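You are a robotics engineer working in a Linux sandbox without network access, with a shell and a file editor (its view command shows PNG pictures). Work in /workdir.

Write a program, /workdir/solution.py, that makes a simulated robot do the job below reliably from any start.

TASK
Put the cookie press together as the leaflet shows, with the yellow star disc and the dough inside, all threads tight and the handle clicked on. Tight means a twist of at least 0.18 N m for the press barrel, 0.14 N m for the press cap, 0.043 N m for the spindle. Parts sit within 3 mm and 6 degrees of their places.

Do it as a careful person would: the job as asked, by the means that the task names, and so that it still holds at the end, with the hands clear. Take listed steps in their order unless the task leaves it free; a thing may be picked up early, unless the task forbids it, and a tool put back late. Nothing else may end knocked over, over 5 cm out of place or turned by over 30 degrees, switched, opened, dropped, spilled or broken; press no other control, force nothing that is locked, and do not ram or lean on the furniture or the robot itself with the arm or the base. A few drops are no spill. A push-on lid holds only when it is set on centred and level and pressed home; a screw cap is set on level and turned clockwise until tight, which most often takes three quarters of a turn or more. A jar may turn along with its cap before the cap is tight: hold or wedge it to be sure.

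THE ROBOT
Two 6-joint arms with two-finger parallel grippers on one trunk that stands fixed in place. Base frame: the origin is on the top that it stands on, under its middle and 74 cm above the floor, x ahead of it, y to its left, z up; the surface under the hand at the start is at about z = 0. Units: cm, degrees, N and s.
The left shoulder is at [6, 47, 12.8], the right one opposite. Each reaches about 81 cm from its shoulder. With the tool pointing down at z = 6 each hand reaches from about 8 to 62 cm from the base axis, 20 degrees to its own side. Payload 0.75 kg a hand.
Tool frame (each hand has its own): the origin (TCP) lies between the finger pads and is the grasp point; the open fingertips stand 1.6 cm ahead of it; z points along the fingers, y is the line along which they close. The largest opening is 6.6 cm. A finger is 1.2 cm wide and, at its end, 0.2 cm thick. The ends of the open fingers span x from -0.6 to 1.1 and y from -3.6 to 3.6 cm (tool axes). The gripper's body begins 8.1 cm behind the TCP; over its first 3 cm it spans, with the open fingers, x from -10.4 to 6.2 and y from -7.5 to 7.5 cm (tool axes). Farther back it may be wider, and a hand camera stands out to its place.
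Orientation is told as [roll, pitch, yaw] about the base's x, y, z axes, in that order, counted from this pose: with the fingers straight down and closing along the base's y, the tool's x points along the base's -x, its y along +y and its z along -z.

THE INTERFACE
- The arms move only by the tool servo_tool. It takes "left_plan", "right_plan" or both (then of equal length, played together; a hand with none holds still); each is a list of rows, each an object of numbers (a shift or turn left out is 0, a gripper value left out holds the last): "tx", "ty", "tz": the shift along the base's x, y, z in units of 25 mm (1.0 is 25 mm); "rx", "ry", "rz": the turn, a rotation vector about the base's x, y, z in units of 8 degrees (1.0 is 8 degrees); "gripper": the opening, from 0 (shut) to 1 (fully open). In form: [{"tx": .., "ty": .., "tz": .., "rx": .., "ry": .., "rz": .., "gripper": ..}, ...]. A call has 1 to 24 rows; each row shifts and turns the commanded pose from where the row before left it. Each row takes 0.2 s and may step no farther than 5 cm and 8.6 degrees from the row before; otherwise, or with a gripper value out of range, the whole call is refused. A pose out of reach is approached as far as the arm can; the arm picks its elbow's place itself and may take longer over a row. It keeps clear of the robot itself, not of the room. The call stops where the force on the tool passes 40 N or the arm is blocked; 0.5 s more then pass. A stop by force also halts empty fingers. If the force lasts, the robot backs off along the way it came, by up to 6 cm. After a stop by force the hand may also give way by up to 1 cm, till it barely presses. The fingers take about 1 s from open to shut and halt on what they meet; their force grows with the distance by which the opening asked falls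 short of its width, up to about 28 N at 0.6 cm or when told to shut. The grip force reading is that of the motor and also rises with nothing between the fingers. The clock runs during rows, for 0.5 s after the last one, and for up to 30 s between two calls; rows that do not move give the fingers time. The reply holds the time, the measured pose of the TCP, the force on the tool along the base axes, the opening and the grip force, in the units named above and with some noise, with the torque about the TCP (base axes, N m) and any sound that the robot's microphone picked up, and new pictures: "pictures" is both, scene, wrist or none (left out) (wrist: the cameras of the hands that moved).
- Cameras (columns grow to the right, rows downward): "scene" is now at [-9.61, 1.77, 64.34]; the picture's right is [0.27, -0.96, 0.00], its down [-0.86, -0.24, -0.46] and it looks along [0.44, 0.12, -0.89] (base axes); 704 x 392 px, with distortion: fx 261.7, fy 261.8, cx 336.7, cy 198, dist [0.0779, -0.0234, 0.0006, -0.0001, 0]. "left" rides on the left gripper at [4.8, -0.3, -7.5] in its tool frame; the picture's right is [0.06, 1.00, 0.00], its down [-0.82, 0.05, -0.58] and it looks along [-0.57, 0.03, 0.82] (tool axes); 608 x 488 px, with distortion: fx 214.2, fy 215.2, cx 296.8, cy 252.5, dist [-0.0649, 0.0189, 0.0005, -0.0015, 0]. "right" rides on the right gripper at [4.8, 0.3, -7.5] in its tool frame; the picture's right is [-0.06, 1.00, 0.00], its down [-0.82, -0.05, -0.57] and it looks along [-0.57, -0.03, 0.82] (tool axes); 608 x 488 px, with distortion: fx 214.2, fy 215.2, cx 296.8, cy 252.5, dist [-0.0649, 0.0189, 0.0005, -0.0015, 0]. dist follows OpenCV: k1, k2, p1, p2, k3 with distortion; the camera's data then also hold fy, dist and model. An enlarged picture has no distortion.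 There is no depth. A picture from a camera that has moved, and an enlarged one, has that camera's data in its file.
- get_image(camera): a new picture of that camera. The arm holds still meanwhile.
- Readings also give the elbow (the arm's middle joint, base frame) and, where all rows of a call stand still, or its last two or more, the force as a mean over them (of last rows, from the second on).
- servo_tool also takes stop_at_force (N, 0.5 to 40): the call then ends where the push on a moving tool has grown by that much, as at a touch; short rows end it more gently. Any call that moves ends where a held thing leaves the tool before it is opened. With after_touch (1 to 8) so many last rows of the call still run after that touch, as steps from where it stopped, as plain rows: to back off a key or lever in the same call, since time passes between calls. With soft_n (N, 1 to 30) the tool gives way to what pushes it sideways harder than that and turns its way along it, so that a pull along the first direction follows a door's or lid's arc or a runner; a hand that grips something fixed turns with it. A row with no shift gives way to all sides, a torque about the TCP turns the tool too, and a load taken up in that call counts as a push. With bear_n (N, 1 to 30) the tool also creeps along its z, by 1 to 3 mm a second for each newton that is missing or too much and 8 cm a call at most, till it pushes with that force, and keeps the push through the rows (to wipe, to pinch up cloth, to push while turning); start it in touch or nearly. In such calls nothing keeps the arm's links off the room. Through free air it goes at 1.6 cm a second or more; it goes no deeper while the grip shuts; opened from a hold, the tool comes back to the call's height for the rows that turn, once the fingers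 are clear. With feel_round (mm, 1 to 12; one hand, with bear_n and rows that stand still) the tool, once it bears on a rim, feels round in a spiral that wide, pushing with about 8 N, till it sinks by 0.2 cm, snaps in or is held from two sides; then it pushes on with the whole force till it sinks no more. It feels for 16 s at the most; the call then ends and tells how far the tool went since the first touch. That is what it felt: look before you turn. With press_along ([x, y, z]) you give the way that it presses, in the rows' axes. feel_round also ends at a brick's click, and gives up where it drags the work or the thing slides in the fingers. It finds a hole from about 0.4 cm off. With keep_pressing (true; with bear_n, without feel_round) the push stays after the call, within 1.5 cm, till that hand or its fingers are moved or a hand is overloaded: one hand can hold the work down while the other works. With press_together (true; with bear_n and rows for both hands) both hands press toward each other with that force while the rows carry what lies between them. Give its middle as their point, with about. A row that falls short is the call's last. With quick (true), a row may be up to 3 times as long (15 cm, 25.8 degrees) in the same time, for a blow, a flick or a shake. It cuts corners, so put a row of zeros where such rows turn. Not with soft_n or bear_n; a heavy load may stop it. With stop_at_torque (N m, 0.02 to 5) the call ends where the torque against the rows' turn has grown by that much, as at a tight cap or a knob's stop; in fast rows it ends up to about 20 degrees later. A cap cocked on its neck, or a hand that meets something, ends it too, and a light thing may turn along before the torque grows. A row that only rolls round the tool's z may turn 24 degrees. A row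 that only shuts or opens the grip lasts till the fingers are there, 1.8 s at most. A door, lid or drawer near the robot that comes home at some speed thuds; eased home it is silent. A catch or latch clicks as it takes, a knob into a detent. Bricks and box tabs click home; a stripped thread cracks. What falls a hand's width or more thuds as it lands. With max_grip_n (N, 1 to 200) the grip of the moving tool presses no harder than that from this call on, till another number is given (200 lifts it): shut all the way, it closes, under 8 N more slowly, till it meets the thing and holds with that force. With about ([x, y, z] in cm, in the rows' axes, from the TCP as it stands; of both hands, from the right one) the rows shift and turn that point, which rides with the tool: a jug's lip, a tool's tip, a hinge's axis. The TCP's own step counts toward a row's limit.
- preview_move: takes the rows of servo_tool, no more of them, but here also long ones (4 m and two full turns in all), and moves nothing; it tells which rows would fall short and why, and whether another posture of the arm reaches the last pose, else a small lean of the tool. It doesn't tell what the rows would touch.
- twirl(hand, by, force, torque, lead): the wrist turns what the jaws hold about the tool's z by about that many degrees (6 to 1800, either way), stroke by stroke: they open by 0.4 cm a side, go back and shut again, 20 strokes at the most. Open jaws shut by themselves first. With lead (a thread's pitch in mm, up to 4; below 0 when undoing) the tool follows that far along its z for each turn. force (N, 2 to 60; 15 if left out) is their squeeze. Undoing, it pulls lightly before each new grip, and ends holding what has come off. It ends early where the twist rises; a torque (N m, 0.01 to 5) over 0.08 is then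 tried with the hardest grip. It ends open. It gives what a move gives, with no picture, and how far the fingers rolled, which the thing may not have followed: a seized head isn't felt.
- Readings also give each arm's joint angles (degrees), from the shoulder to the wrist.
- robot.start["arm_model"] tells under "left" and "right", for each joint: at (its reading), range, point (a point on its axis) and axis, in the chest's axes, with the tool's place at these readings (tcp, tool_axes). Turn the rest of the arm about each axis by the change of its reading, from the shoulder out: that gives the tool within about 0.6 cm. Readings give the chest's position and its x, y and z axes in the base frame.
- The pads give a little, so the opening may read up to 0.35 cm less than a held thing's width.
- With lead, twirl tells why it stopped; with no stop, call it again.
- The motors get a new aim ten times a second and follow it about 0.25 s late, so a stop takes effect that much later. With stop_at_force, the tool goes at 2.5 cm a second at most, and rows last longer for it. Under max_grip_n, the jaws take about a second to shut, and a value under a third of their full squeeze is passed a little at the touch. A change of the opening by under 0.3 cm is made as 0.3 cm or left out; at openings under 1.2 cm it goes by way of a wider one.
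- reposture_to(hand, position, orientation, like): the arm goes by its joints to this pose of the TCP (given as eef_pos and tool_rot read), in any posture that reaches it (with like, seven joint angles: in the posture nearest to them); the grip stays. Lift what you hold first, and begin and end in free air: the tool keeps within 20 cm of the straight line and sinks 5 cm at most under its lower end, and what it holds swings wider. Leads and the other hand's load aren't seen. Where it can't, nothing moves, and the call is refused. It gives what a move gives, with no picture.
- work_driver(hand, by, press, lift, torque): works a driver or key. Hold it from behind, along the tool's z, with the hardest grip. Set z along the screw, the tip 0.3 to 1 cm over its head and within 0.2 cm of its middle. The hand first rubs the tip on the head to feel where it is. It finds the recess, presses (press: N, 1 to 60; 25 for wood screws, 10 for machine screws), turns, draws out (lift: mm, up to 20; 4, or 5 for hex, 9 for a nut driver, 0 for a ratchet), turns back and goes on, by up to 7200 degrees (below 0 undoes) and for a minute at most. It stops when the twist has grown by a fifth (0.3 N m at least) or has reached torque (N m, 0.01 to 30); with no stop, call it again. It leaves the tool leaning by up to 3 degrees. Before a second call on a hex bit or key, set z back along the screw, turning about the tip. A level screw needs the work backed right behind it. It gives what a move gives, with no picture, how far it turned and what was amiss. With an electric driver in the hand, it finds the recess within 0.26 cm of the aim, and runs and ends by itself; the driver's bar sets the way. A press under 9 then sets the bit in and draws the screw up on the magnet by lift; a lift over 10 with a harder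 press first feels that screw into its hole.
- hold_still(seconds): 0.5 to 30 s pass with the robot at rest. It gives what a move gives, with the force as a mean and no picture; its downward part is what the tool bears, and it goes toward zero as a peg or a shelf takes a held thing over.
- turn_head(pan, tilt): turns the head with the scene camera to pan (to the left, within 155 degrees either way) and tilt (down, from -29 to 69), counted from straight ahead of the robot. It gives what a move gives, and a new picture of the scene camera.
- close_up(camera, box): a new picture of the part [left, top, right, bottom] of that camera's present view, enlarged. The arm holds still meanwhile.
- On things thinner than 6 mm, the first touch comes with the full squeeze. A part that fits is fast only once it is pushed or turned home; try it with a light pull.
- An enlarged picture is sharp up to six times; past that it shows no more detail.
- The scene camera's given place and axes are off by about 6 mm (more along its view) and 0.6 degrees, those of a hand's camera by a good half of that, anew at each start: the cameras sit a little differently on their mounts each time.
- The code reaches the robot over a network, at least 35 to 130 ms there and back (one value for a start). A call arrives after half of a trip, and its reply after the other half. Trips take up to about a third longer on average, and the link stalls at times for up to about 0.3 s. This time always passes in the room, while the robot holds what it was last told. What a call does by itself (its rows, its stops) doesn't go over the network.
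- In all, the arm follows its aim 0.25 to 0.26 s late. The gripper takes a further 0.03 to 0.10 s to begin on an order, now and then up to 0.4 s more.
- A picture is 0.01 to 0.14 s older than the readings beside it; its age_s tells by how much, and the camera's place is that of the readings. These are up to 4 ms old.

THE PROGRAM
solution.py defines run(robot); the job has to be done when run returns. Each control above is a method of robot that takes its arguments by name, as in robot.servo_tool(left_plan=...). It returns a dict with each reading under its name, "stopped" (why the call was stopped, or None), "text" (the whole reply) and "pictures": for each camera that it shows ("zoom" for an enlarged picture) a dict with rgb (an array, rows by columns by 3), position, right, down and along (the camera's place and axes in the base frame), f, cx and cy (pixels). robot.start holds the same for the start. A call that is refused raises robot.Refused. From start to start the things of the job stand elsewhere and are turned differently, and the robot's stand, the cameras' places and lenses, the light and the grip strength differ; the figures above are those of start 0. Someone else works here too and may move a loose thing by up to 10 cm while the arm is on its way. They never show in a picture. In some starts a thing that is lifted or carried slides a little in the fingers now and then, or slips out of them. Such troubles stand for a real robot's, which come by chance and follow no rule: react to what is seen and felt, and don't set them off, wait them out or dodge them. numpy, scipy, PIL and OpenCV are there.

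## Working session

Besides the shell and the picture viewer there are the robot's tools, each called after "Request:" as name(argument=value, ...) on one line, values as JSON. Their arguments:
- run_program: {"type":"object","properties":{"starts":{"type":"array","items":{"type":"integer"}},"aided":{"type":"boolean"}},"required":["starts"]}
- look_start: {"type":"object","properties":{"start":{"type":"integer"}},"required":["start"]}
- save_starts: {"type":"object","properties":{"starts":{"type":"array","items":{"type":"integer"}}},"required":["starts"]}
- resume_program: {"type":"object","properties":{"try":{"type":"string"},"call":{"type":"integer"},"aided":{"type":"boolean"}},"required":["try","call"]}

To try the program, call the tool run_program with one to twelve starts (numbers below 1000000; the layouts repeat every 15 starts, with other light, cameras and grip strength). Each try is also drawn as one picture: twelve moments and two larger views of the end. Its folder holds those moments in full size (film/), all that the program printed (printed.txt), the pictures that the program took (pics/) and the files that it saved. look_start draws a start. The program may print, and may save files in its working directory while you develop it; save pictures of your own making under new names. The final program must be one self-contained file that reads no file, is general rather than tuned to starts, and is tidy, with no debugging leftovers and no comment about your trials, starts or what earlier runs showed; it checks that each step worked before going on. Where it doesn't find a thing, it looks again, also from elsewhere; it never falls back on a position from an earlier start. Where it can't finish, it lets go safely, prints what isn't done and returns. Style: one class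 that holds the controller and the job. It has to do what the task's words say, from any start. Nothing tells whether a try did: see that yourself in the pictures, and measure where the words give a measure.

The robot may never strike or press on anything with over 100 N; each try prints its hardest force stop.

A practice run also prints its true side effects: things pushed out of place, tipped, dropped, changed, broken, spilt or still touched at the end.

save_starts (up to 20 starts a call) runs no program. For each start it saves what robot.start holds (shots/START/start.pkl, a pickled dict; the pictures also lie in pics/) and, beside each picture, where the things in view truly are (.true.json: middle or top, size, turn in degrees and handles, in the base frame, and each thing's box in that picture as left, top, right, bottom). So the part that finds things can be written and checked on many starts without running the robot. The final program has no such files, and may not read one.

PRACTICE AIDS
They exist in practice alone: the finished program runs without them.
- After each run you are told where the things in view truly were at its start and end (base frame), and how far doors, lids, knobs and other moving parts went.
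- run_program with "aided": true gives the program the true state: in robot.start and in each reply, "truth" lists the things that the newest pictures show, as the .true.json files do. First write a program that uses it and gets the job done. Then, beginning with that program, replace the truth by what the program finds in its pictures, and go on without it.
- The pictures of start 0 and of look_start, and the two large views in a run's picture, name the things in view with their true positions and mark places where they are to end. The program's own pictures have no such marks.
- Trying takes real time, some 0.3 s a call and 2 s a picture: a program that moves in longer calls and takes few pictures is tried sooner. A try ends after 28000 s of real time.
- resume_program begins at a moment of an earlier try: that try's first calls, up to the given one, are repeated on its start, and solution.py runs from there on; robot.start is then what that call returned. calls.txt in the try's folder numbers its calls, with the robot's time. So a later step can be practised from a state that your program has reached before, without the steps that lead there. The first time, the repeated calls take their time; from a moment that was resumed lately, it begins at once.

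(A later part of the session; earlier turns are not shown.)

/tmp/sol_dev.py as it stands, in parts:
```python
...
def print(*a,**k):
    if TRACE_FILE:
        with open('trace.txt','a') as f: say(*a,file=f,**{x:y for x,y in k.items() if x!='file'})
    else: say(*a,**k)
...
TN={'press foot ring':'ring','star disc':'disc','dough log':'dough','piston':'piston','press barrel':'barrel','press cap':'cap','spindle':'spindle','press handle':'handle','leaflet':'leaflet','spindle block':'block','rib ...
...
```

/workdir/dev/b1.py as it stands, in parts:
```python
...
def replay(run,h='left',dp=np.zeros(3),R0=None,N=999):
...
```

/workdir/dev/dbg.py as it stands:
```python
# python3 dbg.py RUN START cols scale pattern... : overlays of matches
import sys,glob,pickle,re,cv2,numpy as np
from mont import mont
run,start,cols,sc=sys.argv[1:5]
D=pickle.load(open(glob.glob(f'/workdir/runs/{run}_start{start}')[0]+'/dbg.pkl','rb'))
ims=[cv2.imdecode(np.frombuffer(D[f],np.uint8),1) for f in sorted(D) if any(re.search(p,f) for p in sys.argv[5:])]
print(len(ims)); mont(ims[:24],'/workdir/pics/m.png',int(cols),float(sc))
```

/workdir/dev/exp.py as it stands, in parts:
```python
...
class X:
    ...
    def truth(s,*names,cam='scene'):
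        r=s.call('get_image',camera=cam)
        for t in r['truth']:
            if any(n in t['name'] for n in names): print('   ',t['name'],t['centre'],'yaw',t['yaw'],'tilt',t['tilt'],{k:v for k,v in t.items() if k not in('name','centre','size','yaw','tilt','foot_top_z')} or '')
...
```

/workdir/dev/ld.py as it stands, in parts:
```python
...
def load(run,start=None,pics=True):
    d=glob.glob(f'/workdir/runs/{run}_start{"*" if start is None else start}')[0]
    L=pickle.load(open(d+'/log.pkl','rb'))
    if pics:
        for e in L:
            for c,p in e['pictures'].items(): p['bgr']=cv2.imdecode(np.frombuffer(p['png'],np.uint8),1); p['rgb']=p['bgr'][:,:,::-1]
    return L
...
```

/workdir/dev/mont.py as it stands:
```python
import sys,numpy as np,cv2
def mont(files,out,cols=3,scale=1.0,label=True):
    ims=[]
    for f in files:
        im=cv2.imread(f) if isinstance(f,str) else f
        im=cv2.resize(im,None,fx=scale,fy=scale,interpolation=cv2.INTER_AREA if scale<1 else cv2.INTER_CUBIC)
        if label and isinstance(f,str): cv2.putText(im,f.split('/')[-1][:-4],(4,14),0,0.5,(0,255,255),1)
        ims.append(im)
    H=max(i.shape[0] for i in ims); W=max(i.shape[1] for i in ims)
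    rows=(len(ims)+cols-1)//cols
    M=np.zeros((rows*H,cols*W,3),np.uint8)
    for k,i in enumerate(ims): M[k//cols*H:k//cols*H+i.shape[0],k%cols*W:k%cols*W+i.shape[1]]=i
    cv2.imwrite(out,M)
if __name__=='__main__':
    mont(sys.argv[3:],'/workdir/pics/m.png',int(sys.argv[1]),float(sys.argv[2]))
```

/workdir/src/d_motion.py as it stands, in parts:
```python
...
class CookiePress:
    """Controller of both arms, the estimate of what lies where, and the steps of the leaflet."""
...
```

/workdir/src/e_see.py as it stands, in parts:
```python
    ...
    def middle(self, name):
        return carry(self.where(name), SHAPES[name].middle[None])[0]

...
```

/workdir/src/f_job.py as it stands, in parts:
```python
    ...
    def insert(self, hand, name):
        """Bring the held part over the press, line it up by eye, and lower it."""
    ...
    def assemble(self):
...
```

```bash
cd /workdir; cat dev/ld.py | head -40; cat > dev/tz.py <<'E'
import sys,pickle
import numpy as np
run,st=sys.argv[1:3]; names=sys.argv[3].split(','); a,b=(int(x) for x in sys.argv[4:6]) if len(sys.argv)>4 else (0,9999)
L=pickle.load(open(f'/workdir/runs/{run}_start{st}/log.pkl','rb'))
last=None
for i,e in enumerate(L):
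    if a<=i<=b and e.get('truth'):
        o=' '.join('%s %s y%s t%s |'%(t['name'][-6:],t['centre'],t['yaw'],t['tilt']) for t in e['truth'] if any(n in t['name'] for n in names))
        if o and o!=last: print(i,o); last=o
E
python3 dev/tz.py 040 2 ring,barrel 170 400; echo; python3 dev/tz.py 039 2 ring,barrel 170 400
```

```text
import sys,glob,pickle,cv2,numpy as np
sys.path.insert(0,'/workdir/dev')
from mont import mont
def load(run,start=None,pics=True):
    d=glob.glob(f'/workdir/runs/{run}_start{"*" if start is None else start}')[0]
    L=pickle.load(open(d+'/log.pkl','rb'))
    if pics:
        for e in L:
            for c,p in e['pictures'].items(): p['bgr']=cv2.imdecode(np.frombuffer(p['png'],np.uint8),1); p['rgb']=p['bgr'][:,:,::-1]
    return L
if __name__=='__main__':
    run,start,cols,sc=sys.argv[1:5]; sel=sys.argv[5:]; L=load(run,start); ims=[]
    for i,e in enumerate(L):
        for c,p in e['pictures'].items():
            if str(i) in sel or c in sel or f'{i}{c[0]}' in sel:
                im=p['bgr'].copy(); cv2.putText(im,str(i),(5,25),0,.8,(0,255,255),2); ims.append(im)
    if not sel: print([(i,c,p['rgb'].shape[:2],round(p['f'])) for i,e in enumerate(L) for c,p in e['pictures'].items()])
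    else: mont(ims,'/workdir/pics/m.png',int(cols),float(sc))
170 t ring [12.7, -2.9, 1.4] y-146.0 t0 | barrel [34.0, 11.2, 2.5] y44.0 t90 |
177 t ring [12.7, -2.9, 1.4] y-146.0 t0 | barrel [34.1, 11.2, 2.5] y-45.0 t90 |
178 t ring [12.7, -2.9, 1.4] y-146.0 t0 | barrel [33.9, 11.2, 3.4] y-36.0 t90 |
182 t ring [12.7, -2.9, 1.4] y-146.0 t0 | barrel [30.8, 13.1, 8.6] y-127.0 t1 |
183 t ring [12.7, -2.9, 1.4] y-146.0 t0 | barrel [31.7, 12.2, 7.5] y-127.0 t1 |
186 t ring [12.7, -2.9, 1.4] y-146.0 t0 | barrel [31.7, 12.2, 7.0] y-128.0 t1 |
187 t ring [12.7, -2.9, 1.4] y-146.0 t0 | barrel [31.7, 12.2, 6.6] y-128.0 t1 |
188 t ring [12.7, -2.9, 1.4] y-146.0 t0 | barrel [31.8, 12.1, 6.2] y-128.0 t0 |
189 t ring [12.7, -2.9, 1.4] y-146.0 t0 | barrel [31.8, 12.1, 6.0] y-128.0 t1 |
190 t ring [12.7, -2.9, 1.4] y-146.0 t0 | barrel [31.8, 12.2, 5.5] y-128.0 t0 |
192 t ring [12.7, -2.9, 1.4] y-146.0 t0 | barrel [31.8, 12.2, 5.3] y-127.0 t0 |
194 t ring [12.7, -2.9, 1.4] y-146.0 t0 | barrel [31.7, 12.2, 5.3] y-127.0 t0 |
195 t ring [12.7, -2.9, 1.4] y-146.0 t0 | barrel [31.7, 12.3, 5.3] y-127.0 t0 |
197 t ring [12.7, -2.9, 1.4] y-146.0 t0 | barrel [31.7, 12.3, 5.3] y-126.0 t0 |
198 t ring [12.7, -2.9, 1.4] y-146.0 t0 | barrel [31.6, 12.3, 5.3] y-126.0 t1 |
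199 t ring [12.7, -2.9, 1.4] y-146.0 t0 | barrel [31.7, 12.2, 5.3] y-126.0 t0 |
233 t ring [12.7, -2.9, 1.4] y-146.0 t0 | barrel [31.7, 12.2, 6.2] y-126.0 t1 |
237 t ring [12.7, -2.9, 1.4] y-146.0 t0 | barrel [13.1, -2.9, 10.0] y-128.0 t1 |
241 t ring [12.7, -2.9, 1.4] y-146.0 t0 | barrel [13.1, -3.0, 9.8] y-128.0 t1 |
242 t ring [12.7, -2.9, 1.4] y-146.0 t0 | barrel [13.2, -3.0, 9.7] y-128.0 t1 |
243 t ring [12.7, -2.9, 1.4] y-146.0 t0 | barrel [13.2, -2.9, 9.1] y-128.0 t1 |
244 t ring [12.7, -2.9, 1.4] y-146.0 t0 | barrel [13.2, -3.0, 8.7] y-128.0 t1 |
246 t ring [12.7, -2.9, 1.4] y-146.0 t0 | barrel [13.3, -3.2, 8.6] y-128.0 t1 |
247 t ring [12.7, -2.9, 1.4] y-146.0 t0 | barrel [13.2, -3.2, 8.6] y-128.0 t1 |
248 t ring [12.7, -2.9, 1.4] y-146.0 t0 | barrel [13.0, -3.0, 8.6] y-128.0 t1 |
249 t ring [12.7, -2.9, 1.4] y-146.0 t0 | barrel [13.0, -3.1, 8.8] y-128.0 t1 |
250 t ring [12.7, -2.9, 1.4] y-146.0 t0 | barrel [13.0, -3.2, 8.7] y-128.0 t1 |
251 t ring [12.7, -2.9, 1.4] y-146.0 t0 | barrel [13.0, -3.2, 8.8] y-128.0 t1 |
254 t ring [12.7, -2.9, 1.4] y-146.0 t0 | barrel [13.0, -3.3, 8.8] y-128.0 t1 |
255 t ring [12.7, -2.9, 1.4] y-146.0 t0 | barrel [13.2, -3.3, 8.6] y-128.0 t1 |
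256 t ring [12.7, -2.9, 1.4] y-146.0 t0 | barrel [13.1, -3.1, 8.3] y-128.0 t1 |
257 t ring [12.7, -2.9, 1.4] y-146.0 t0 | barrel [13.1, -3.1, 8.2] y-128.0 t1 |
259 t ring [12.7, -2.9, 1.4] y-146.0 t0 | barrel [13.2, -3.1, 8.1] y-128.0 t1 |
260 t ring [12.7, -2.9, 1.4] y-146.0 t0 | barrel [13.2, -3.1, 8.0] y-128.0 t1 |
261 t ring [12.7, -2.9, 1.4] y-146.0 t0 | barrel [13.2, -3.0, 8.0] y-128.0 t0 |
263 t ring [12.7, -2.9, 1.4] y-146.0 t0 | barrel [13.2, -3.0, 7.9] y-128.0 t0 |
264 t ring [12.7, -2.9, 1.4] y-146.0 t0 | barrel [13.2, -3.0, 7.9] y-127.0 t0 |
267 t ring [12.7, -2.9, 1.4] y-146.0 t0 | barrel [13.1, -3.0, 7.9] y-127.0 t1 |
268 t ring [13.7, -2.8, 1.4] y-163.0 t0 | barrel [13.3, -2.8, 7.6] y169.0 t8 |
269 t ring [13.7, -3.8, 1.4] y176.0 t0 | barrel [13.3, -3.3, 7.3] y104.0 t8 |
270 t ring [12.5, -3.6, 1.4] y154.0 t0 | barrel [12.8, -3.1, 7.3] y38.0 t6 |
271 t ring [12.1, -2.7, 1.4] y135.0 t0 | barrel [12.6, -2.7, 7.2] y-27.0 t6 |
272 t ring [12.6, -2.2, 1.4] y121.0 t0 | barrel [12.9, -2.5, 7.2] y-80.0 t4 |
273 t ring [12.6, -2.2, 1.4] y121.0 t0 | barrel [12.9, -2.5, 7.2] y-81.0 t4 |
274 t ring [12.6, -2.2, 1.4] y121.0 t0 | barrel [12.6, -2.1, 7.1] y-81.0 t0 |
285 t ring [12.6, -2.2, 1.4] y121.0 t0 | barrel [12.7, -2.1, 7.1] y-81.0 t0 |
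286 t ring [12.6, -2.2, 1.4] y121.0 t0 | barrel [12.6, -2.0, 7.0] y-81.0 t0 |
287 t ring [12.5, -2.1, 1.4] y116.0 t0 | barrel [12.5, -2.1, 7.0] y-146.0 t0 |
288 t ring [12.5, -2.1, 1.4] y116.0 t0 | barrel [12.5, -2.1, 7.0] y148.0 t0 |
289 t ring [12.5, -2.1, 1.4] y116.0 t0 | barrel [12.5, -2.1, 7.0] y82.0 t0 |
290 t ring [12.5, -2.1, 1.4] y116.0 t0 | barrel [12.4, -2.1, 7.0] y16.0 t0 |
291 t ring [12.5, -2.1, 1.4] y116.0 t0 | barrel [12.4, -2.1, 7.0] y-45.0 t0 |
292 t ring [12.5, -2.1, 1.4] y116.0 t0 | barrel [12.4, -2.1, 7.1] y-46.0 t0 |
305 t ring [12.5, -2.1, 1.4] y116.0 t0 | barrel [12.4, -2.1, 7.0] y-46.0 t0 |
306 t ring [12.5, -2.1, 1.4] y116.0 t0 | barrel [12.6, -2.2, 7.0] y-110.0 t0 |
307 t ring [12.5, -2.1, 1.4] y116.0 t0 | barrel [12.6, -2.2, 7.0] y-176.0 t0 |
308 t ring [12.5, -2.1, 1.4] y115.0 t0 | barrel [12.6, -2.2, 7.0] y119.0 t0 |
309 t ring [12.6, -2.1, 1.4] y115.0 t0 | barrel [12.6, -2.2, 7.0] y53.0 t0 |
310 t ring [12.6, -2.1, 1.4] y115.0 t0 | barrel [12.6, -2.2, 7.0] y-7.0 t0 |
311 t ring [12.6, -2.2, 1.4] y114.0 t0 | barrel [12.6, -2.3, 7.1] y-9.0 t0 |
323 t ring [12.6, -2.2, 1.4] y114.0 t0 | barrel [12.6, -2.2, 7.1] y-9.0 t0 |
324 t ring [12.6, -2.2, 1.4] y114.0 t0 | barrel [12.6, -2.2, 7.0] y-9.0 t0 |
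325 t ring [12.6, -2.2, 1.4] y114.0 t0 | barrel [12.5, -2.2, 7.0] y-73.0 t0 |
326 t ring [12.5, -2.2, 1.4] y113.0 t0 | barrel [12.5, -2.1, 7.0] y-139.0 t0 |
327 t ring [12.5, -2.2, 1.4] y113.0 t0 | barrel [12.5, -2.1, 7.0] y155.0 t0 |
328 t ring [12.5, -2.2, 1.4] y113.0 t0 | barrel [12.5, -2.1, 7.0] y90.0 t0 |
329 t ring [12.5, -2.2, 1.4] y113.0 t0 | barrel [12.5, -2.1, 7.0] y28.0 t0 |
330 t ring [12.5, -2.2, 1.4] y113.0 t0 | barrel [12.5, -2.1, 7.1] y27.0 t0 |
339 t ring [12.5, -2.2, 1.4] y113.0 t0 | barrel [12.6, -2.2, 7.1] y27.0 t0 |
340 t ring [12.5, -2.2, 1.4] y113.0 t0 | barrel [12.6, -2.2, 7.0] y27.0 t0 |
341 t ring [12.5, -2.2, 1.4] y113.0 t0 | barrel [12.6, -2.1, 7.0] y-37.0 t0 |
342 t ring [12.5, -2.2, 1.4] y113.0 t0 | barrel [12.6, -2.2, 7.0] y-103.0 t0 |
343 t ring [12.5, -2.2, 1.4] y112.0 t0 | barrel [12.6, -2.2, 7.0] y-169.0 t0 |
344 t ring [12.5, -2.2, 1.4] y112.0 t0 | barrel [12.6, -2.2, 7.0] y125.0 t0 |
345 t ring [12.5, -2.2, 1.4] y112.0 t0 | barrel [12.6, -2.2, 7.0] y65.0 t0 |
346 t ring [12.6, -2.2, 1.4] y112.0 t0 | barrel [12.7, -2.3, 7.1] y63.0 t0 |
347 t ring [12.6, -2.2, 1.4] y112.0 t0 | barrel [12.7, -2.2, 7.1] y63.0 t0 |
358 t ring [12.6, -2.2, 1.4] y112.0 t0 | barrel [12.7, -2.3, 7.1] y63.0 t0 |

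170 t ring [12.7, -3.0, 1.4] y-146.0 t0 | barrel [34.0, 11.2, 2.5] y44.0 t90 |
172 t ring [12.7, -3.0, 1.4] y-146.0 t0 | barrel [34.1, 11.2, 2.5] y-47.0 t90 |
173 t ring [12.7, -3.0, 1.4] y-146.0 t0 | barrel [34.0, 11.3, 3.8] y-50.0 t90 |
175 t ring [12.7, -3.0, 1.4] y-146.0 t0 | barrel [34.1, 11.3, 3.8] y-50.0 t90 |
177 t ring [12.7, -3.0, 1.4] y-146.0 t0 | barrel [30.9, 13.2, 8.7] y-127.0 t1 |
178 t ring [12.7, -3.0, 1.4] y-146.0 t0 | barrel [31.7, 12.2, 7.5] y-127.0 t1 |
181 t ring [12.7, -3.0, 1.4] y-146.0 t0 | barrel [31.7, 12.2, 7.1] y-127.0 t1 |
182 t ring [12.7, -3.0, 1.4] y-146.0 t0 | barrel [31.7, 12.1, 6.6] y-128.0 t1 |
183 t ring [12.7, -3.0, 1.4] y-146.0 t0 | barrel [31.6, 12.2, 6.2] y-128.0 t0 |
184 t ring [12.7, -3.0, 1.4] y-146.0 t0 | barrel [31.6, 12.2, 5.9] y-128.0 t0 |
185 t ring [12.7, -3.0, 1.4] y-146.0 t0 | barrel [31.7, 12.2, 5.6] y-129.0 t0 |
186 t ring [12.7, -3.0, 1.4] y-146.0 t0 | barrel [31.6, 12.2, 5.4] y-129.0 t0 |
187 t ring [12.7, -3.0, 1.4] y-146.0 t0 | barrel [31.6, 12.3, 5.3] y-129.0 t0 |
188 t ring [12.7, -3.0, 1.4] y-146.0 t0 | barrel [31.6, 12.3, 5.3] y-128.0 t0 |
189 t ring [12.7, -3.0, 1.4] y-146.0 t0 | barrel [31.7, 12.2, 5.3] y-128.0 t0 |
191 t ring [12.7, -3.0, 1.4] y-146.0 t0 | barrel [31.8, 12.2, 5.3] y-128.0 t0 |
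224 t ring [12.7, -3.0, 1.4] y-146.0 t0 | barrel [31.6, 12.3, 5.3] y-128.0 t1 |
225 t ring [12.7, -3.0, 1.4] y-146.0 t0 | barrel [31.3, 12.6, 6.1] y-128.0 t1 |
229 t ring [12.7, -3.0, 1.4] y-146.0 t0 | barrel [12.6, -3.0, 10.2] y-128.0 t1 |
233 t ring [12.7, -3.0, 1.4] y-146.0 t0 | barrel [12.8, -3.0, 10.2] y-127.0 t1 |
234 t ring [12.7, -3.0, 1.4] y-146.0 t0 | barrel [12.6, -3.1, 9.3] y-128.0 t1 |
235 t ring [12.7, -3.0, 1.4] y-146.0 t0 | barrel [12.8, -2.9, 9.3] y-127.0 t1 |
236 t ring [12.7, -3.0, 1.4] y-146.0 t0 | barrel [12.8, -2.8, 9.1] y-127.0 t1 |
237 t ring [12.7, -3.0, 1.4] y-146.0 t0 | barrel [12.8, -3.0, 8.9] y-127.0 t1 |
238 t ring [12.7, -3.0, 1.4] y-146.0 t0 | barrel [12.8, -2.9, 8.9] y-127.0 t1 |
239 t ring [12.7, -3.0, 1.4] y-146.0 t0 | barrel [12.7, -3.0, 9.2] y-127.0 t1 |
243 t ring [12.7, -3.0, 1.4] y-146.0 t0 | barrel [12.7, -3.2, 9.2] y-127.0 t1 |
244 t ring [12.7, -3.0, 1.4] y-146.0 t0 | barrel [12.8, -2.9, 8.4] y-127.0 t1 |
245 t ring [12.7, -3.0, 1.4] y-146.0 t0 | barrel [12.8, -2.9, 8.7] y-127.0 t1 |
250 t ring [12.7, -3.0, 1.4] y-146.0 t0 | barrel [12.8, -2.9, 8.6] y-127.0 t1 |
251 t ring [12.7, -3.0, 1.4] y-146.0 t0 | barrel [12.8, -2.9, 8.3] y-127.0 t1 |
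252 t ring [12.7, -3.0, 1.4] y-146.0 t0 | barrel [12.8, -3.0, 8.2] y-127.0 t1 |
253 t ring [12.8, -2.9, 1.4] y-146.0 t0 | barrel [12.7, -2.9, 7.7] y-127.0 t0 |
255 t ring [12.8, -2.9, 1.4] y-146.0 t0 | barrel [12.8, -2.9, 7.6] y-127.0 t0 |
257 t ring [12.8, -2.9, 1.4] y-146.0 t0 | barrel [12.8, -2.9, 7.6] y167.0 t0 |
258 t ring [12.7, -2.9, 1.4] y-146.0 t0 | barrel [12.8, -2.9, 7.5] y101.0 t0 |
259 t ring [12.7, -2.9, 1.4] y-147.0 t0 | barrel [12.7, -2.9, 7.5] y35.0 t0 |
260 t ring [12.7, -2.9, 1.4] y-147.0 t0 | barrel [12.8, -2.9, 7.4] y-31.0 t0 |
261 t ring [12.7, -2.9, 1.4] y-147.0 t0 | barrel [12.8, -2.9, 7.4] y-83.0 t0 |
262 t ring [12.7, -2.9, 1.4] y-147.0 t0 | barrel [12.7, -2.9, 7.4] y-83.0 t0 |
274 t ring [12.7, -2.9, 1.4] y-147.0 t0 | barrel [12.7, -2.9, 7.3] y-149.0 t0 |
275 t ring [12.7, -2.9, 1.4] y-146.0 t0 | barrel [12.7, -2.9, 7.3] y145.0 t0 |
276 t ring [12.7, -2.8, 1.4] y-146.0 t0 | barrel [12.7, -2.8, 7.2] y79.0 t0 |
277 t ring [12.7, -2.8, 1.4] y-146.0 t0 | barrel [12.7, -2.8, 7.2] y13.0 t0 |
278 t ring [12.7, -2.8, 1.4] y-146.0 t0 | barrel [12.7, -2.8, 7.1] y-47.0 t0 |
292 t ring [12.7, -2.8, 1.4] y-146.0 t0 | barrel [12.7, -2.8, 7.1] y-113.0 t0 |
293 t ring [12.6, -2.4, 1.4] y171.0 t0 | barrel [12.6, -2.4, 7.1] y-171.0 t0 |
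294 t ring [13.1, -2.2, 1.4] y109.0 t0 | barrel [13.1, -2.2, 7.1] y127.0 t0 |
295 t ring [13.1, -2.2, 1.4] y108.0 t0 | barrel [13.1, -2.2, 7.1] y126.0 t0 |
375 t ring [13.2, -2.2, 1.4] y108.0 t1 | barrel [13.2, -2.1, 7.1] y126.0 t1 |
376 t ring [13.2, -2.1, 1.4] y108.0 t0 | barrel [13.2, -2.1, 7.1] y126.0 t0 |
378 t ring [13.2, -2.0, 1.4] y107.0 t0 | barrel [13.2, -2.0, 7.1] y125.0 t0 |
386 t ring [13.2, -2.0, 1.4] y106.0 t0 | barrel [13.2, -1.9, 7.1] y124.0 t0 |
387 t ring [13.2, -2.1, 1.4] y106.0 t0 | barrel [13.2, -2.1, 7.1] y124.0 t0 |
```

```bash
cd /workdir/dev; grep -n "ring" ../runs/040_start2/trace.txt | head -20; python3 dbg.py 040 2 4 1.0 '_ring' '02(39|38|52|51|40|53)_' ; python3 - <<'E'
import pickle
d=pickle.load(open('/workdir/runs/040_start2/dbg.pkl','rb')); print(len([k for k in d if '_ring' in k]))
E
```

```text
14:#101 observe(left,ring,disc)  blu+ gre! rin+ dis+ | ring err [-0.06  0.02 -0.04] tilt 0.0/0 | disc err [0.02 0.07 0.01] tilt 0.1/0 inhand [0.15 0.   0.04] [ 0.46 -0.07] 
15:#112 observe(left,ring,disc)  blu+ rin+ dis+ | ring err [-0.03  0.06 -0.04] tilt 0.0/0 | disc err [ 0.09  0.15 -0.01] tilt 1.1/1 inhand [0.16 0.01 0.03] [ 0.57 -0.09] 
18:#125 release(left,ring) tcp [12.6  -2.73  4.51] j6 147 F -2 tw 0.02 w 6.02 
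50:#240 observe(left,ring,barrel)  dis! dou+ rin+ bar+ | ring err [ 0.39 -0.04 -0.04] tilt 0.0/0 | barrel err [-0.03  0.03  0.03] tilt 0.6/1 inhand [-0.03  0.   -0.02] [-0.12  0.14] 
52:#253 observe(left,ring,barrel)  dis! dou+ rin+ bar+ | ring err [ 0.36 -0.01 -0.04] tilt 0.0/0 | barrel err [-0.08  0.05 -0.03] tilt 1.4/1 inhand [-0.03  0.   -0.03] [-0.09  0.16] 
63:#274 release(left,ring) tcp [12.98 -2.6  11.31] j6 165 F -2 tw 0.02 w 6.61 
74:#293 release(left,ring) tcp [12.47 -2.15 11.28] j6 165 F 0 tw 0.03 w 6.61 
85:#312 release(left,ring) tcp [12.64 -2.21 11.05] j6 166 F -1 tw 0.04 w 6.61 
97:#331 release(left,ring) tcp [12.53 -2.   11.14] j6 165 F -2 tw 0.05 w 6.58 
108:#347 release(left,ring) tcp [12.63 -2.22 11.18] j6 165 F 1 tw 0.04 w 6.58 
25
19
```

View /workdir/pics/m.png

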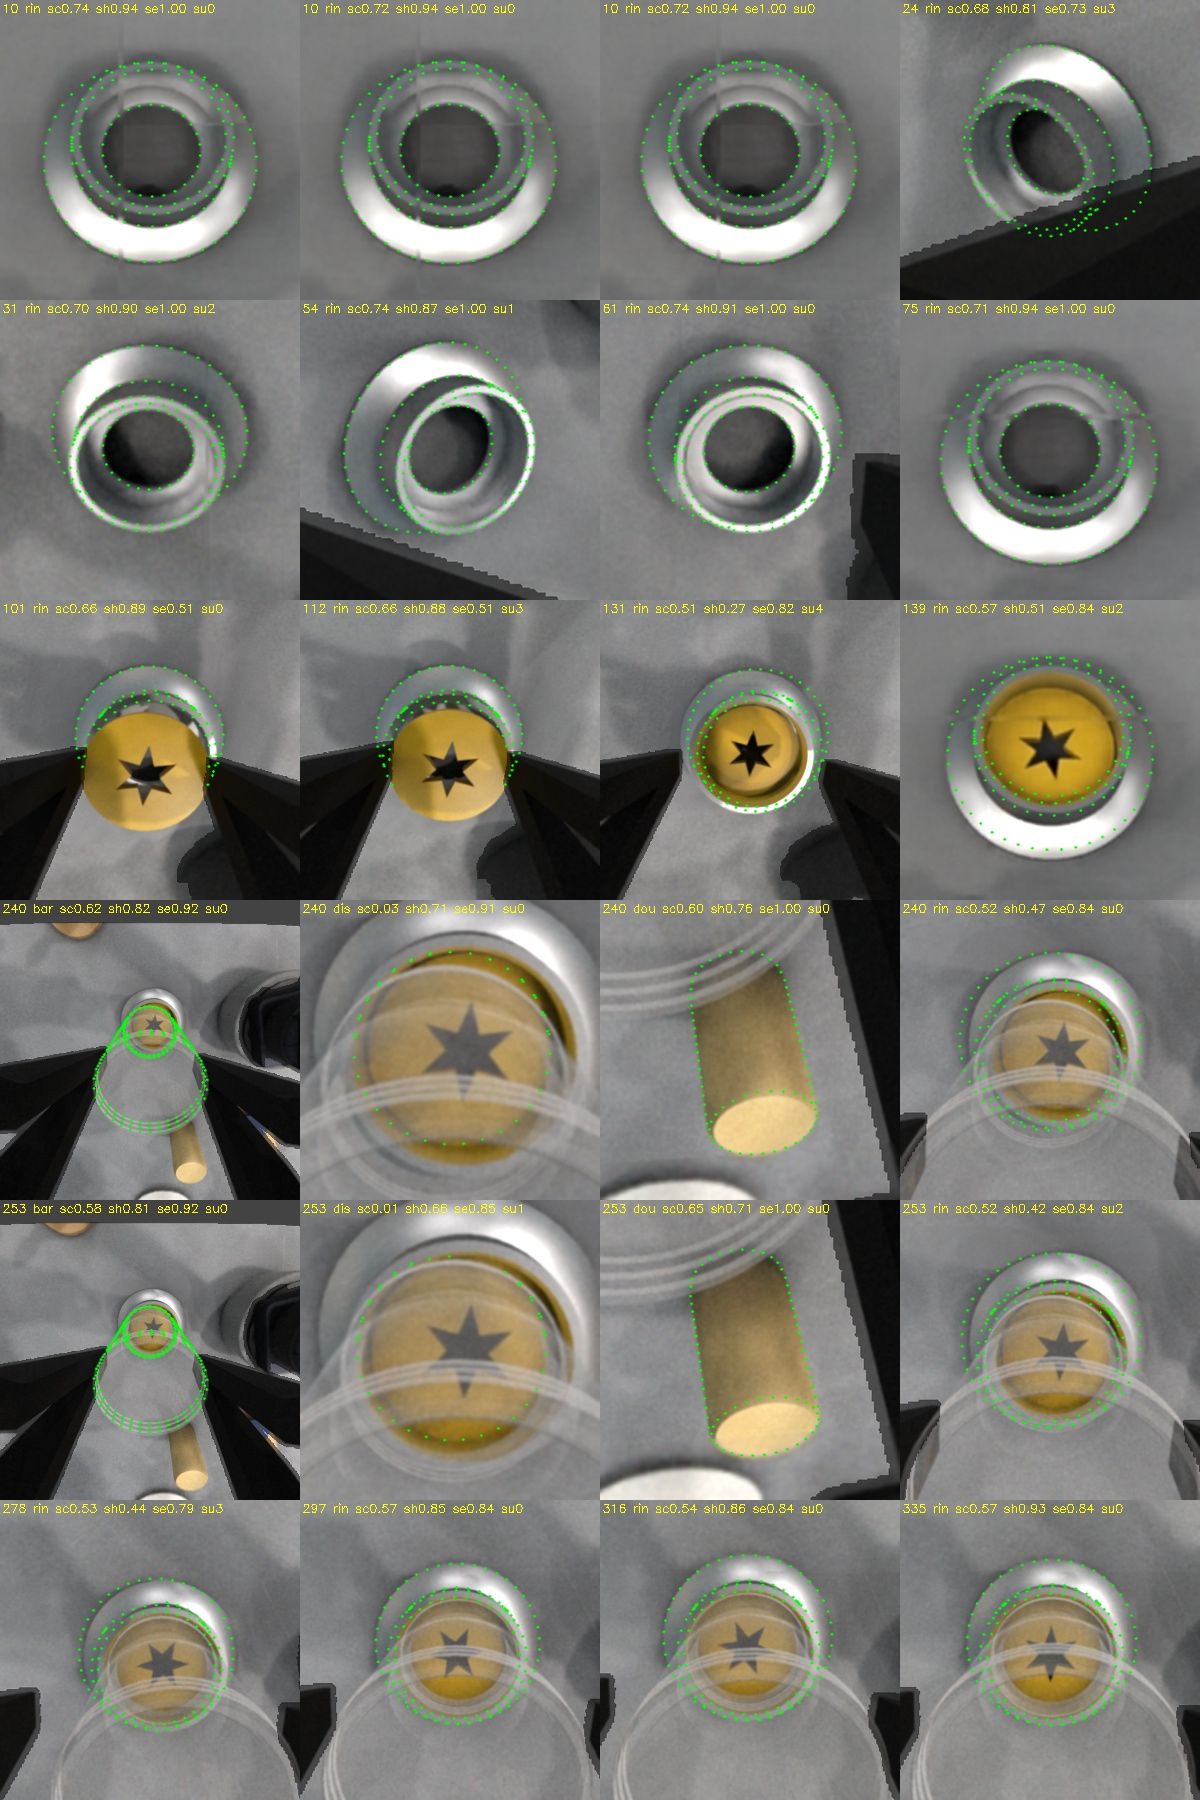

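```bash
cd /workdir; sed -n 12,30p runs/040_start2/trace.txt; python3 dev/tz.py 040 2 ring,star 95 140
```

```text
#96 take(disc)  
#98 approach(left,1) to [12.67 -2.79  4.41] lean 0 q [-82.  33.  75.   0.  72. 147.] 
#101 observe(left,ring,disc)  blu+ gre! rin+ dis+ | ring err [-0.06  0.02 -0.04] tilt 0.0/0 | disc err [0.02 0.07 0.01] tilt 0.1/0 inhand [0.15 0.   0.04] [ 0.46 -0.07] 
#112 observe(left,ring,disc)  blu+ rin+ dis+ | ring err [-0.03  0.06 -0.04] tilt 0.0/0 | disc err [ 0.09  0.15 -0.01] tilt 1.1/1 inhand [0.16 0.01 0.03] [ 0.57 -0.09] 
#123 insert(left,disc)  
#124 bear(left,0) tcp [12.58 -2.74  4.51] j6 147 F -1 tw 0.00 w 4.82 
#125 release(left,ring) tcp [12.6  -2.73  4.51] j6 147 F -2 tw 0.02 w 6.02 
#131 observe(left,disc)  rin! blu+ gre! dis! | disc err [0.07 0.05 0.01] tilt 0.1/0 
the disc is not in its place
#134 fit_part(disc)  
#139 survey()  green disc[0.5 0.3 0. ] saucer[ 0.6 -0.  -0.1] cap[-0.7 -0.  -0. ] handle[-0.5 -0.1 -0. ] 
#140 approach(left,0) None 
#140 approach(left,0) None 
#142 approach(left,0) to [35.34  9.86  8.5 ] lean 0 q [-51.  27.  80.  -0.  74.  -4.] 
#144 observe(left,barrel)  bar+ | barrel err [ 0.29 -0.24  0.  ] tilt 90.0/90 
#149 approach(left,0) to [35.32  9.86 11.  ] lean 0 q [-52.  25.  78.   0.  77.  -5.] 
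#151 observe(left,barrel)  bar+ | barrel err [ 0.29 -0.24  0.  ] tilt 90.0/90 
#157 approach(left,7) to [34.29 10.96  2.7 ] lean 37 q [-37.  26.  86. -37.  78. -69.] 
#159 observe(left,barrel)  dou+ bar+ | barrel err [ 0.32 -0.25 -0.01] tilt 90.0/90 
95 t ring [12.8, -2.9, 1.4] y-146.0 t0 | r disc [2.5, 22.7, 3.8] y-61.0 t1 |
98 t ring [12.8, -2.9, 1.4] y-146.0 t0 | r disc [12.9, -2.8, 4.2] y-50.0 t0 |
102 t ring [12.8, -2.9, 1.4] y-146.0 t0 | r disc [12.9, -2.8, 4.1] y-50.0 t0 |
103 t ring [12.8, -2.9, 1.4] y-146.0 t0 | r disc [12.8, -3.0, 3.9] y-50.0 t0 |
104 t ring [12.8, -2.9, 1.4] y-146.0 t0 | r disc [12.8, -2.9, 3.7] y-50.0 t1 |
105 t ring [12.8, -2.9, 1.4] y-146.0 t0 | r disc [12.7, -3.0, 3.6] y-50.0 t1 |
106 t ring [12.8, -2.9, 1.4] y-146.0 t0 | r disc [12.8, -3.0, 3.6] y-51.0 t1 |
107 t ring [12.8, -2.9, 1.4] y-146.0 t0 | r disc [12.7, -3.0, 3.6] y-50.0 t1 |
108 t ring [12.8, -2.9, 1.4] y-146.0 t0 | r disc [12.7, -2.8, 3.5] y-50.0 t1 |
109 t ring [12.8, -2.9, 1.4] y-146.0 t0 | r disc [12.8, -3.0, 3.7] y-50.0 t1 |
111 t ring [12.8, -2.9, 1.4] y-146.0 t0 | r disc [12.7, -3.1, 3.7] y-50.0 t1 |
113 t ring [12.8, -2.9, 1.4] y-146.0 t0 | r disc [12.8, -3.3, 3.7] y-50.0 t1 |
114 t ring [12.8, -2.9, 1.4] y-146.0 t0 | r disc [12.8, -3.1, 3.3] y-50.0 t1 |
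115 t ring [12.8, -2.9, 1.4] y-146.0 t0 | r disc [12.8, -3.0, 3.1] y-50.0 t1 |
116 t ring [12.7, -2.9, 1.4] y-146.0 t0 | r disc [12.8, -3.0, 3.1] y-50.0 t1 |
117 t ring [12.7, -2.9, 1.4] y-146.0 t0 | r disc [12.8, -2.9, 3.1] y-50.0 t1 |
119 t ring [12.7, -2.9, 1.4] y-146.0 t0 | r disc [12.8, -2.8, 3.1] y-50.0 t1 |
120 t ring [12.7, -2.9, 1.4] y-146.0 t0 | r disc [12.7, -2.8, 3.1] y-50.0 t1 |
121 t ring [12.7, -2.9, 1.4] y-146.0 t0 | r disc [12.9, -2.8, 3.3] y-50.0 t1 |
122 t ring [12.7, -2.9, 1.4] y-146.0 t0 | r disc [12.9, -2.8, 3.2] y-50.0 t1 |
123 t ring [12.7, -2.9, 1.4] y-146.0 t0 | r disc [12.7, -2.9, 3.2] y-50.0 t1 |
125 t ring [12.7, -2.9, 1.4] y-146.0 t0 | r disc [12.7, -2.9, 1.6] y-50.0 t0 |
```

```bash
cd /workdir/dev; ls; cat off.py; cat e6.py; cat dbg.py
```

```text
B.pkl
a1.py
a2.py
a3.py
a4.py
a5.py
a6.py
b1.py
base.py
cam.py
collect.py
dbg.py
dims.pkl
e1.py
e2.py
e3.py
e4.py
e5.py
e6.py
e7.py
e8.py
e9.py
exp.py
f1.py
fit0.py
fitself.py
fitself2.py
harness.py
kin.py
ld.py
mont.py
off.py
probe.py
t1.py
tr.py
trace.py
tz.py
v1.py
x3.pkl
x4.pkl
zs.py
import sys,glob,time
from ld import *
src=''.join(open(f).read() for f in sorted(glob.glob('/workdir/src/*.py')))+open('/workdir/dev/harness.py').read()
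open('/tmp/sol_dev.py','w').write(src); exec(compile(src,'/tmp/sol_dev.py','exec'))
DATA=[(('034' if s<23 else '035'),s) for s in range(15,30)]
def picture_of(p,m,zoom=1.,lab=''):
    im=np.clip(p.image[:,:,::-1]*135,0,255).astype(np.uint8); im[~p.free]//=2
    k=zoom/len(im); im=cv2.resize(im,(int(zoom),int(zoom)),interpolation=cv2.INTER_CUBIC)
    for name,T,bl in m:
        e=drawn(p,name,T,bl)
        for u in (e.at+.5)*k-.5: cv2.circle(im,(int(u[0]*16),int(u[1]*16)),12,(0,255,0),-1,cv2.LINE_AA,4)
    cv2.putText(im,lab,(2,12),0,.4,(0,255,255),1); return im
def groups(L):
    G=[]; last=None; truth={}
    for i,e in enumerate(L):
        if 'left_eef_pos' in e: last=e
        for t in e.get('truth') or []: truth[TN[t['name']]]=t
        for c,p in e['pictures'].items():
            if c=='zoom': add_detail(G[-1].view,p)
            elif i>0: G.append(Record(i=i,view=view_of(c,p),last=last,truth=dict(truth)))
    return G
from off import *
for r,s in DATA[int(sys.argv[1])::int(sys.argv[2])]:
    L=load(r,s); G=groups(L); c=CookiePress(Record(start=L[0])); g=G[0]; t0=time.time(); o=''
    del g.view.pictures[5:]
    c.look=lambda cam:g.view; c.enlarge=lambda *a:None
    truth={}
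    for x in G[::-1]: truth|=x.truth
    c.put('scene camera',camera_pose(g.view.pictures[0]),[.6,.6,.8,.6,.6,.6])
    miss=c.search('scene',SEARCH_ORDER); E={}
    for n,T in c.things().items():
        P=true_pose(n,truth[n]); m=SHAPES[n].middle[None]; d=(carry(T,m)-carry(P,m))[0]; k=0 if n in('handle','leaflet','board') else 2
        E[n]=d,np.degrees(np.arccos(min(1,abs(T[:3,k]@P[:3,k]))))
    med=np.median([d for d,a in E.values()],0)
    print(s,'%.0fs'%(time.time()-t0),miss,med,[(n,(d-med).round(1),round(a)) for n,(d,a) in E.items() if norm(d-med)>.9 or a>3],'site',c.choose_site(),[n for n in PARTS if c.crowds(n,c.choose_site()[None])[0]],flush=True)
# python3 dbg.py RUN START cols scale pattern... : overlays of matches
import sys,glob,pickle,re,cv2,numpy as np
from mont import mont
run,start,cols,sc=sys.argv[1:5]
D=pickle.load(open(glob.glob(f'/workdir/runs/{run}_start{start}')[0]+'/dbg.pkl','rb'))
ims=[cv2.imdecode(np.frombuffer(D[f],np.uint8),1) for f in sorted(D) if any(re.search(p,f) for p in sys.argv[5:])]
print(len(ims)); mont(ims[:24],'/workdir/pics/m.png',int(cols),float(sc))
```

```bash
cd /workdir/dev; cat > rp.py <<'E'
# replay a logged run through the present src; c=replay(run,start,upto) stops before call upto
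from off import *
class Stop(Exception): pass
class Replay:
    Refused=type('Refused',(Exception,),{})
    def __init__(s,L,upto): s.L=L; s.start=L[0]; s.i=0; s.upto=upto; s.truth={}
    def __getattr__(s,name):
        def f(**kw):
            s.i+=1
            if s.i>=s.upto: raise Stop()
            e=s.L[s.i]
            if e['name']!=name: print('diverged at',s.i,e['name'],name); raise Stop()
            for t in e.get('truth') or []: s.truth[TN[t['name']]]=t
            if 'refused' in e: raise s.Refused(e['refused'])
            return e
        return f
def errs(c,*names): return ' '.join('%s %s'%(n,c.middle(n)-c.robot.truth[n]['centre']) for n in names)
E
cat > /tmp/r1.py <<'E'
import sys; sys.path.insert(0,'/workdir/dev')
from rp import *
L=load('040',2); c=CookiePress(Replay(L,141))
def wrap(n):
    f=getattr(CookiePress,n)
    def g(s,*a,**k):
        r=f(s,*a,**k)
        if s.robot.i>110:
            sd=np.sqrt(np.diag(s.covariance)[s.slots['ring']])
            print(s.robot.i,n,[x for x in a if isinstance(x,str)],r,errs(s,'ring','disc'),sd[:3],s.arms['left'].offsets)
        return r
    setattr(CookiePress,n,g)
for n in('attach','doubt','tie','confirm','put'): wrap(n)
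try: c.assemble()
except Stop: pass
E
python3 /tmp/r1.py
```

```text
112 confirm ['spindle'] None ring [-0.06  0.02 -0.04] disc [ 0.09  0.16 -0.03] [0.06 0.06 0.02] [-1.62  0.35 -0.5   2.47 -1.82  2.44]
112 confirm ['block'] None ring [-0.06  0.02 -0.04] disc [ 0.09  0.16 -0.03] [0.06 0.06 0.02] [-1.62  0.35 -0.5   2.47 -1.82  2.44]
112 confirm ['dough'] None ring [-0.06  0.02 -0.04] disc [ 0.09  0.16 -0.03] [0.06 0.06 0.02] [-1.62  0.35 -0.5   2.47 -1.82  2.44]
112 confirm ['blue disc'] True ring [-0.06  0.02 -0.04] disc [ 0.09  0.16 -0.02] [0.06 0.06 0.02] [-1.62  0.33 -0.5   2.47 -1.8   2.43]
112 confirm ['piston'] None ring [-0.06  0.02 -0.04] disc [ 0.09  0.16 -0.02] [0.06 0.06 0.02] [-1.62  0.33 -0.5   2.47 -1.8   2.43]
112 confirm ['handle'] None ring [-0.06  0.02 -0.04] disc [ 0.09  0.16 -0.02] [0.06 0.06 0.02] [-1.62  0.33 -0.5   2.47 -1.8   2.43]
112 confirm ['cap'] None ring [-0.06  0.02 -0.04] disc [ 0.09  0.16 -0.02] [0.06 0.06 0.02] [-1.62  0.33 -0.5   2.47 -1.8   2.43]
112 confirm ['green disc'] None ring [-0.06  0.02 -0.04] disc [ 0.09  0.16 -0.02] [0.06 0.06 0.02] [-1.62  0.33 -0.5   2.47 -1.8   2.43]
112 confirm ['saucer'] None ring [-0.06  0.02 -0.04] disc [ 0.09  0.16 -0.02] [0.06 0.06 0.02] [-1.62  0.33 -0.5   2.47 -1.8   2.43]
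112 confirm ['ring'] True ring [-0.03  0.06 -0.04] disc [ 0.09  0.15 -0.01] [0.05 0.05 0.02] [-1.63  0.33 -0.49  2.47 -1.82  2.44]
112 confirm ['disc'] True ring [-0.03  0.06 -0.04] disc [ 0.09  0.15 -0.01] [0.05 0.05 0.02] [-1.63  0.33 -0.49  2.47 -1.82  2.44]
124 attach ['disc', 'ring'] None ring [ 0.07  0.06 -0.04] disc [-0.01  0.02  0.03] [0.05 0.05 0.02] [-1.63  0.33 -0.49  2.47 -1.82  2.44]
125 doubt ['ring'] None ring [ 0.07  0.06 -0.04] disc [-0.01  0.02  1.63] [0.25 0.25 0.02] [-1.63  0.33 -0.49  2.47 -1.82  2.44]
125 doubt ['disc'] None ring [ 0.07  0.06 -0.04] disc [-0.01  0.02  1.63] [0.25 0.25 0.02] [-1.63  0.33 -0.49  2.47 -1.82  2.44]
125 tie ['disc', 'ring'] None ring [ 0.07  0.05 -0.04] disc [0.03 0.04 1.64] [0.25 0.25 0.02] [-1.63  0.32 -0.49  2.47 -1.82  2.44]
125 doubt ['disc'] None ring [ 0.07  0.05 -0.04] disc [0.07 0.06 0.01] [0.25 0.25 0.02] [-1.63  0.32 -0.49  2.47 -1.82  2.44]
125 put ['disc', 'ring'] None ring [ 0.07  0.05 -0.04] disc [0.07 0.06 0.01] [0.25 0.25 0.02] [-1.63  0.32 -0.49  2.47 -1.82  2.44]
129 doubt ['left'] None ring [ 0.07  0.05 -0.04] disc [0.07 0.06 0.01] [0.25 0.25 0.02] [-1.63  0.32 -0.49  2.47 -1.82  2.44]
131 confirm ['ring'] False ring [ 0.07  0.05 -0.04] disc [0.07 0.06 0.01] [0.25 0.25 0.02] [-1.63  0.32 -0.49  2.47 -1.82  2.44]
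131 confirm ['spindle'] None ring [ 0.07  0.05 -0.04] disc [0.07 0.06 0.01] [0.25 0.25 0.02] [-1.63  0.32 -0.49  2.47 -1.82  2.44]
131 confirm ['block'] None ring [ 0.07  0.05 -0.04] disc [0.07 0.06 0.01] [0.25 0.25 0.02] [-1.63  0.32 -0.49  2.47 -1.82  2.44]
131 confirm ['dough'] None ring [ 0.07  0.05 -0.04] disc [0.07 0.06 0.01] [0.25 0.25 0.02] [-1.63  0.32 -0.49  2.47 -1.82  2.44]
131 confirm ['blue disc'] True ring [ 0.07  0.05 -0.04] disc [0.07 0.05 0.01] [0.25 0.25 0.02] [-1.63  0.32 -0.49  2.47 -1.82  2.43]
131 confirm ['piston'] None ring [ 0.07  0.05 -0.04] disc [0.07 0.05 0.01] [0.25 0.25 0.02] [-1.63  0.32 -0.49  2.47 -1.82  2.43]
131 confirm ['handle'] None ring [ 0.07  0.05 -0.04] disc [0.07 0.05 0.01] [0.25 0.25 0.02] [-1.63  0.32 -0.49  2.47 -1.82  2.43]
131 confirm ['green disc'] False ring [ 0.07  0.05 -0.04] disc [0.07 0.05 0.01] [0.25 0.25 0.02] [-1.63  0.32 -0.49  2.47 -1.82  2.43]
131 confirm ['cap'] None ring [ 0.07  0.05 -0.04] disc [0.07 0.05 0.01] [0.25 0.25 0.02] [-1.63  0.32 -0.49  2.47 -1.82  2.43]
131 confirm ['saucer'] None ring [ 0.07  0.05 -0.04] disc [0.07 0.05 0.01] [0.25 0.25 0.02] [-1.63  0.32 -0.49  2.47 -1.82  2.43]
131 confirm ['disc'] False ring [ 0.07  0.05 -0.04] disc [0.07 0.05 0.01] [0.25 0.25 0.02] [-1.63  0.32 -0.49  2.47 -1.82  2.43]
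the disc is not in its place
139 confirm ['ring'] True ring [ 0.4  -0.02 -0.04] disc [ 0.4  -0.02  0.01] [0.05 0.05 0.02] [-1.62  0.32 -0.49  2.47 -1.83  2.43]
139 confirm ['disc'] True ring [ 0.39 -0.02 -0.04] disc [ 0.36 -0.02 -0.05] [0.05 0.05 0.02] [-1.62  0.32 -0.49  2.47 -1.83  2.43]
139 confirm ['barrel'] True ring [ 0.39 -0.02 -0.04] disc [ 0.36 -0.02 -0.05] [0.05 0.05 0.02] [-1.62  0.32 -0.49  2.47 -1.83  2.43]
139 confirm ['dough'] True ring [ 0.39 -0.02 -0.04] disc [ 0.36 -0.02 -0.04] [0.05 0.05 0.02] [-1.63  0.32 -0.49  2.47 -1.83  2.42]
139 confirm ['piston'] True ring [ 0.39 -0.02 -0.04] disc [ 0.36 -0.02 -0.04] [0.05 0.05 0.02] [-1.62  0.32 -0.48  2.47 -1.83  2.42]
139 confirm ['cap'] True ring [ 0.4  -0.01 -0.04] disc [ 0.36 -0.01 -0.04] [0.05 0.05 0.02] [-1.62  0.32 -0.48  2.47 -1.83  2.42]
139 confirm ['spindle'] True ring [ 0.4  -0.02 -0.04] disc [ 0.36 -0.01 -0.04] [0.05 0.05 0.02] [-1.62  0.32 -0.48  2.47 -1.83  2.42]
139 confirm ['handle'] True ring [ 0.4  -0.02 -0.04] disc [ 0.36 -0.02 -0.04] [0.05 0.05 0.02] [-1.62  0.32 -0.48  2.47 -1.83  2.42]
139 confirm ['green disc'] True ring [ 0.4  -0.02 -0.04] disc [ 0.36 -0.02 -0.04] [0.05 0.05 0.02] [-1.62  0.32 -0.49  2.47 -1.83  2.42]
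139 confirm ['blue disc'] True ring [ 0.39 -0.02 -0.04] disc [ 0.36 -0.02 -0.04] [0.05 0.05 0.02] [-1.62  0.32 -0.48  2.47 -1.83  2.42]
139 confirm ['block'] True ring [ 0.39 -0.02 -0.04] disc [ 0.36 -0.02 -0.04] [0.05 0.05 0.02] [-1.62  0.32 -0.49  2.47 -1.83  2.42]
139 confirm ['saucer'] True ring [ 0.39 -0.02 -0.04] disc [ 0.36 -0.02 -0.04] [0.05 0.05 0.02] [-1.62  0.32 -0.48  2.47 -1.83  2.42]
139 confirm ['leaflet'] True ring [ 0.39 -0.02 -0.04] disc [ 0.36 -0.02 -0.04] [0.05 0.05 0.02] [-1.62  0.32 -0.49  2.47 -1.83  2.42]
```

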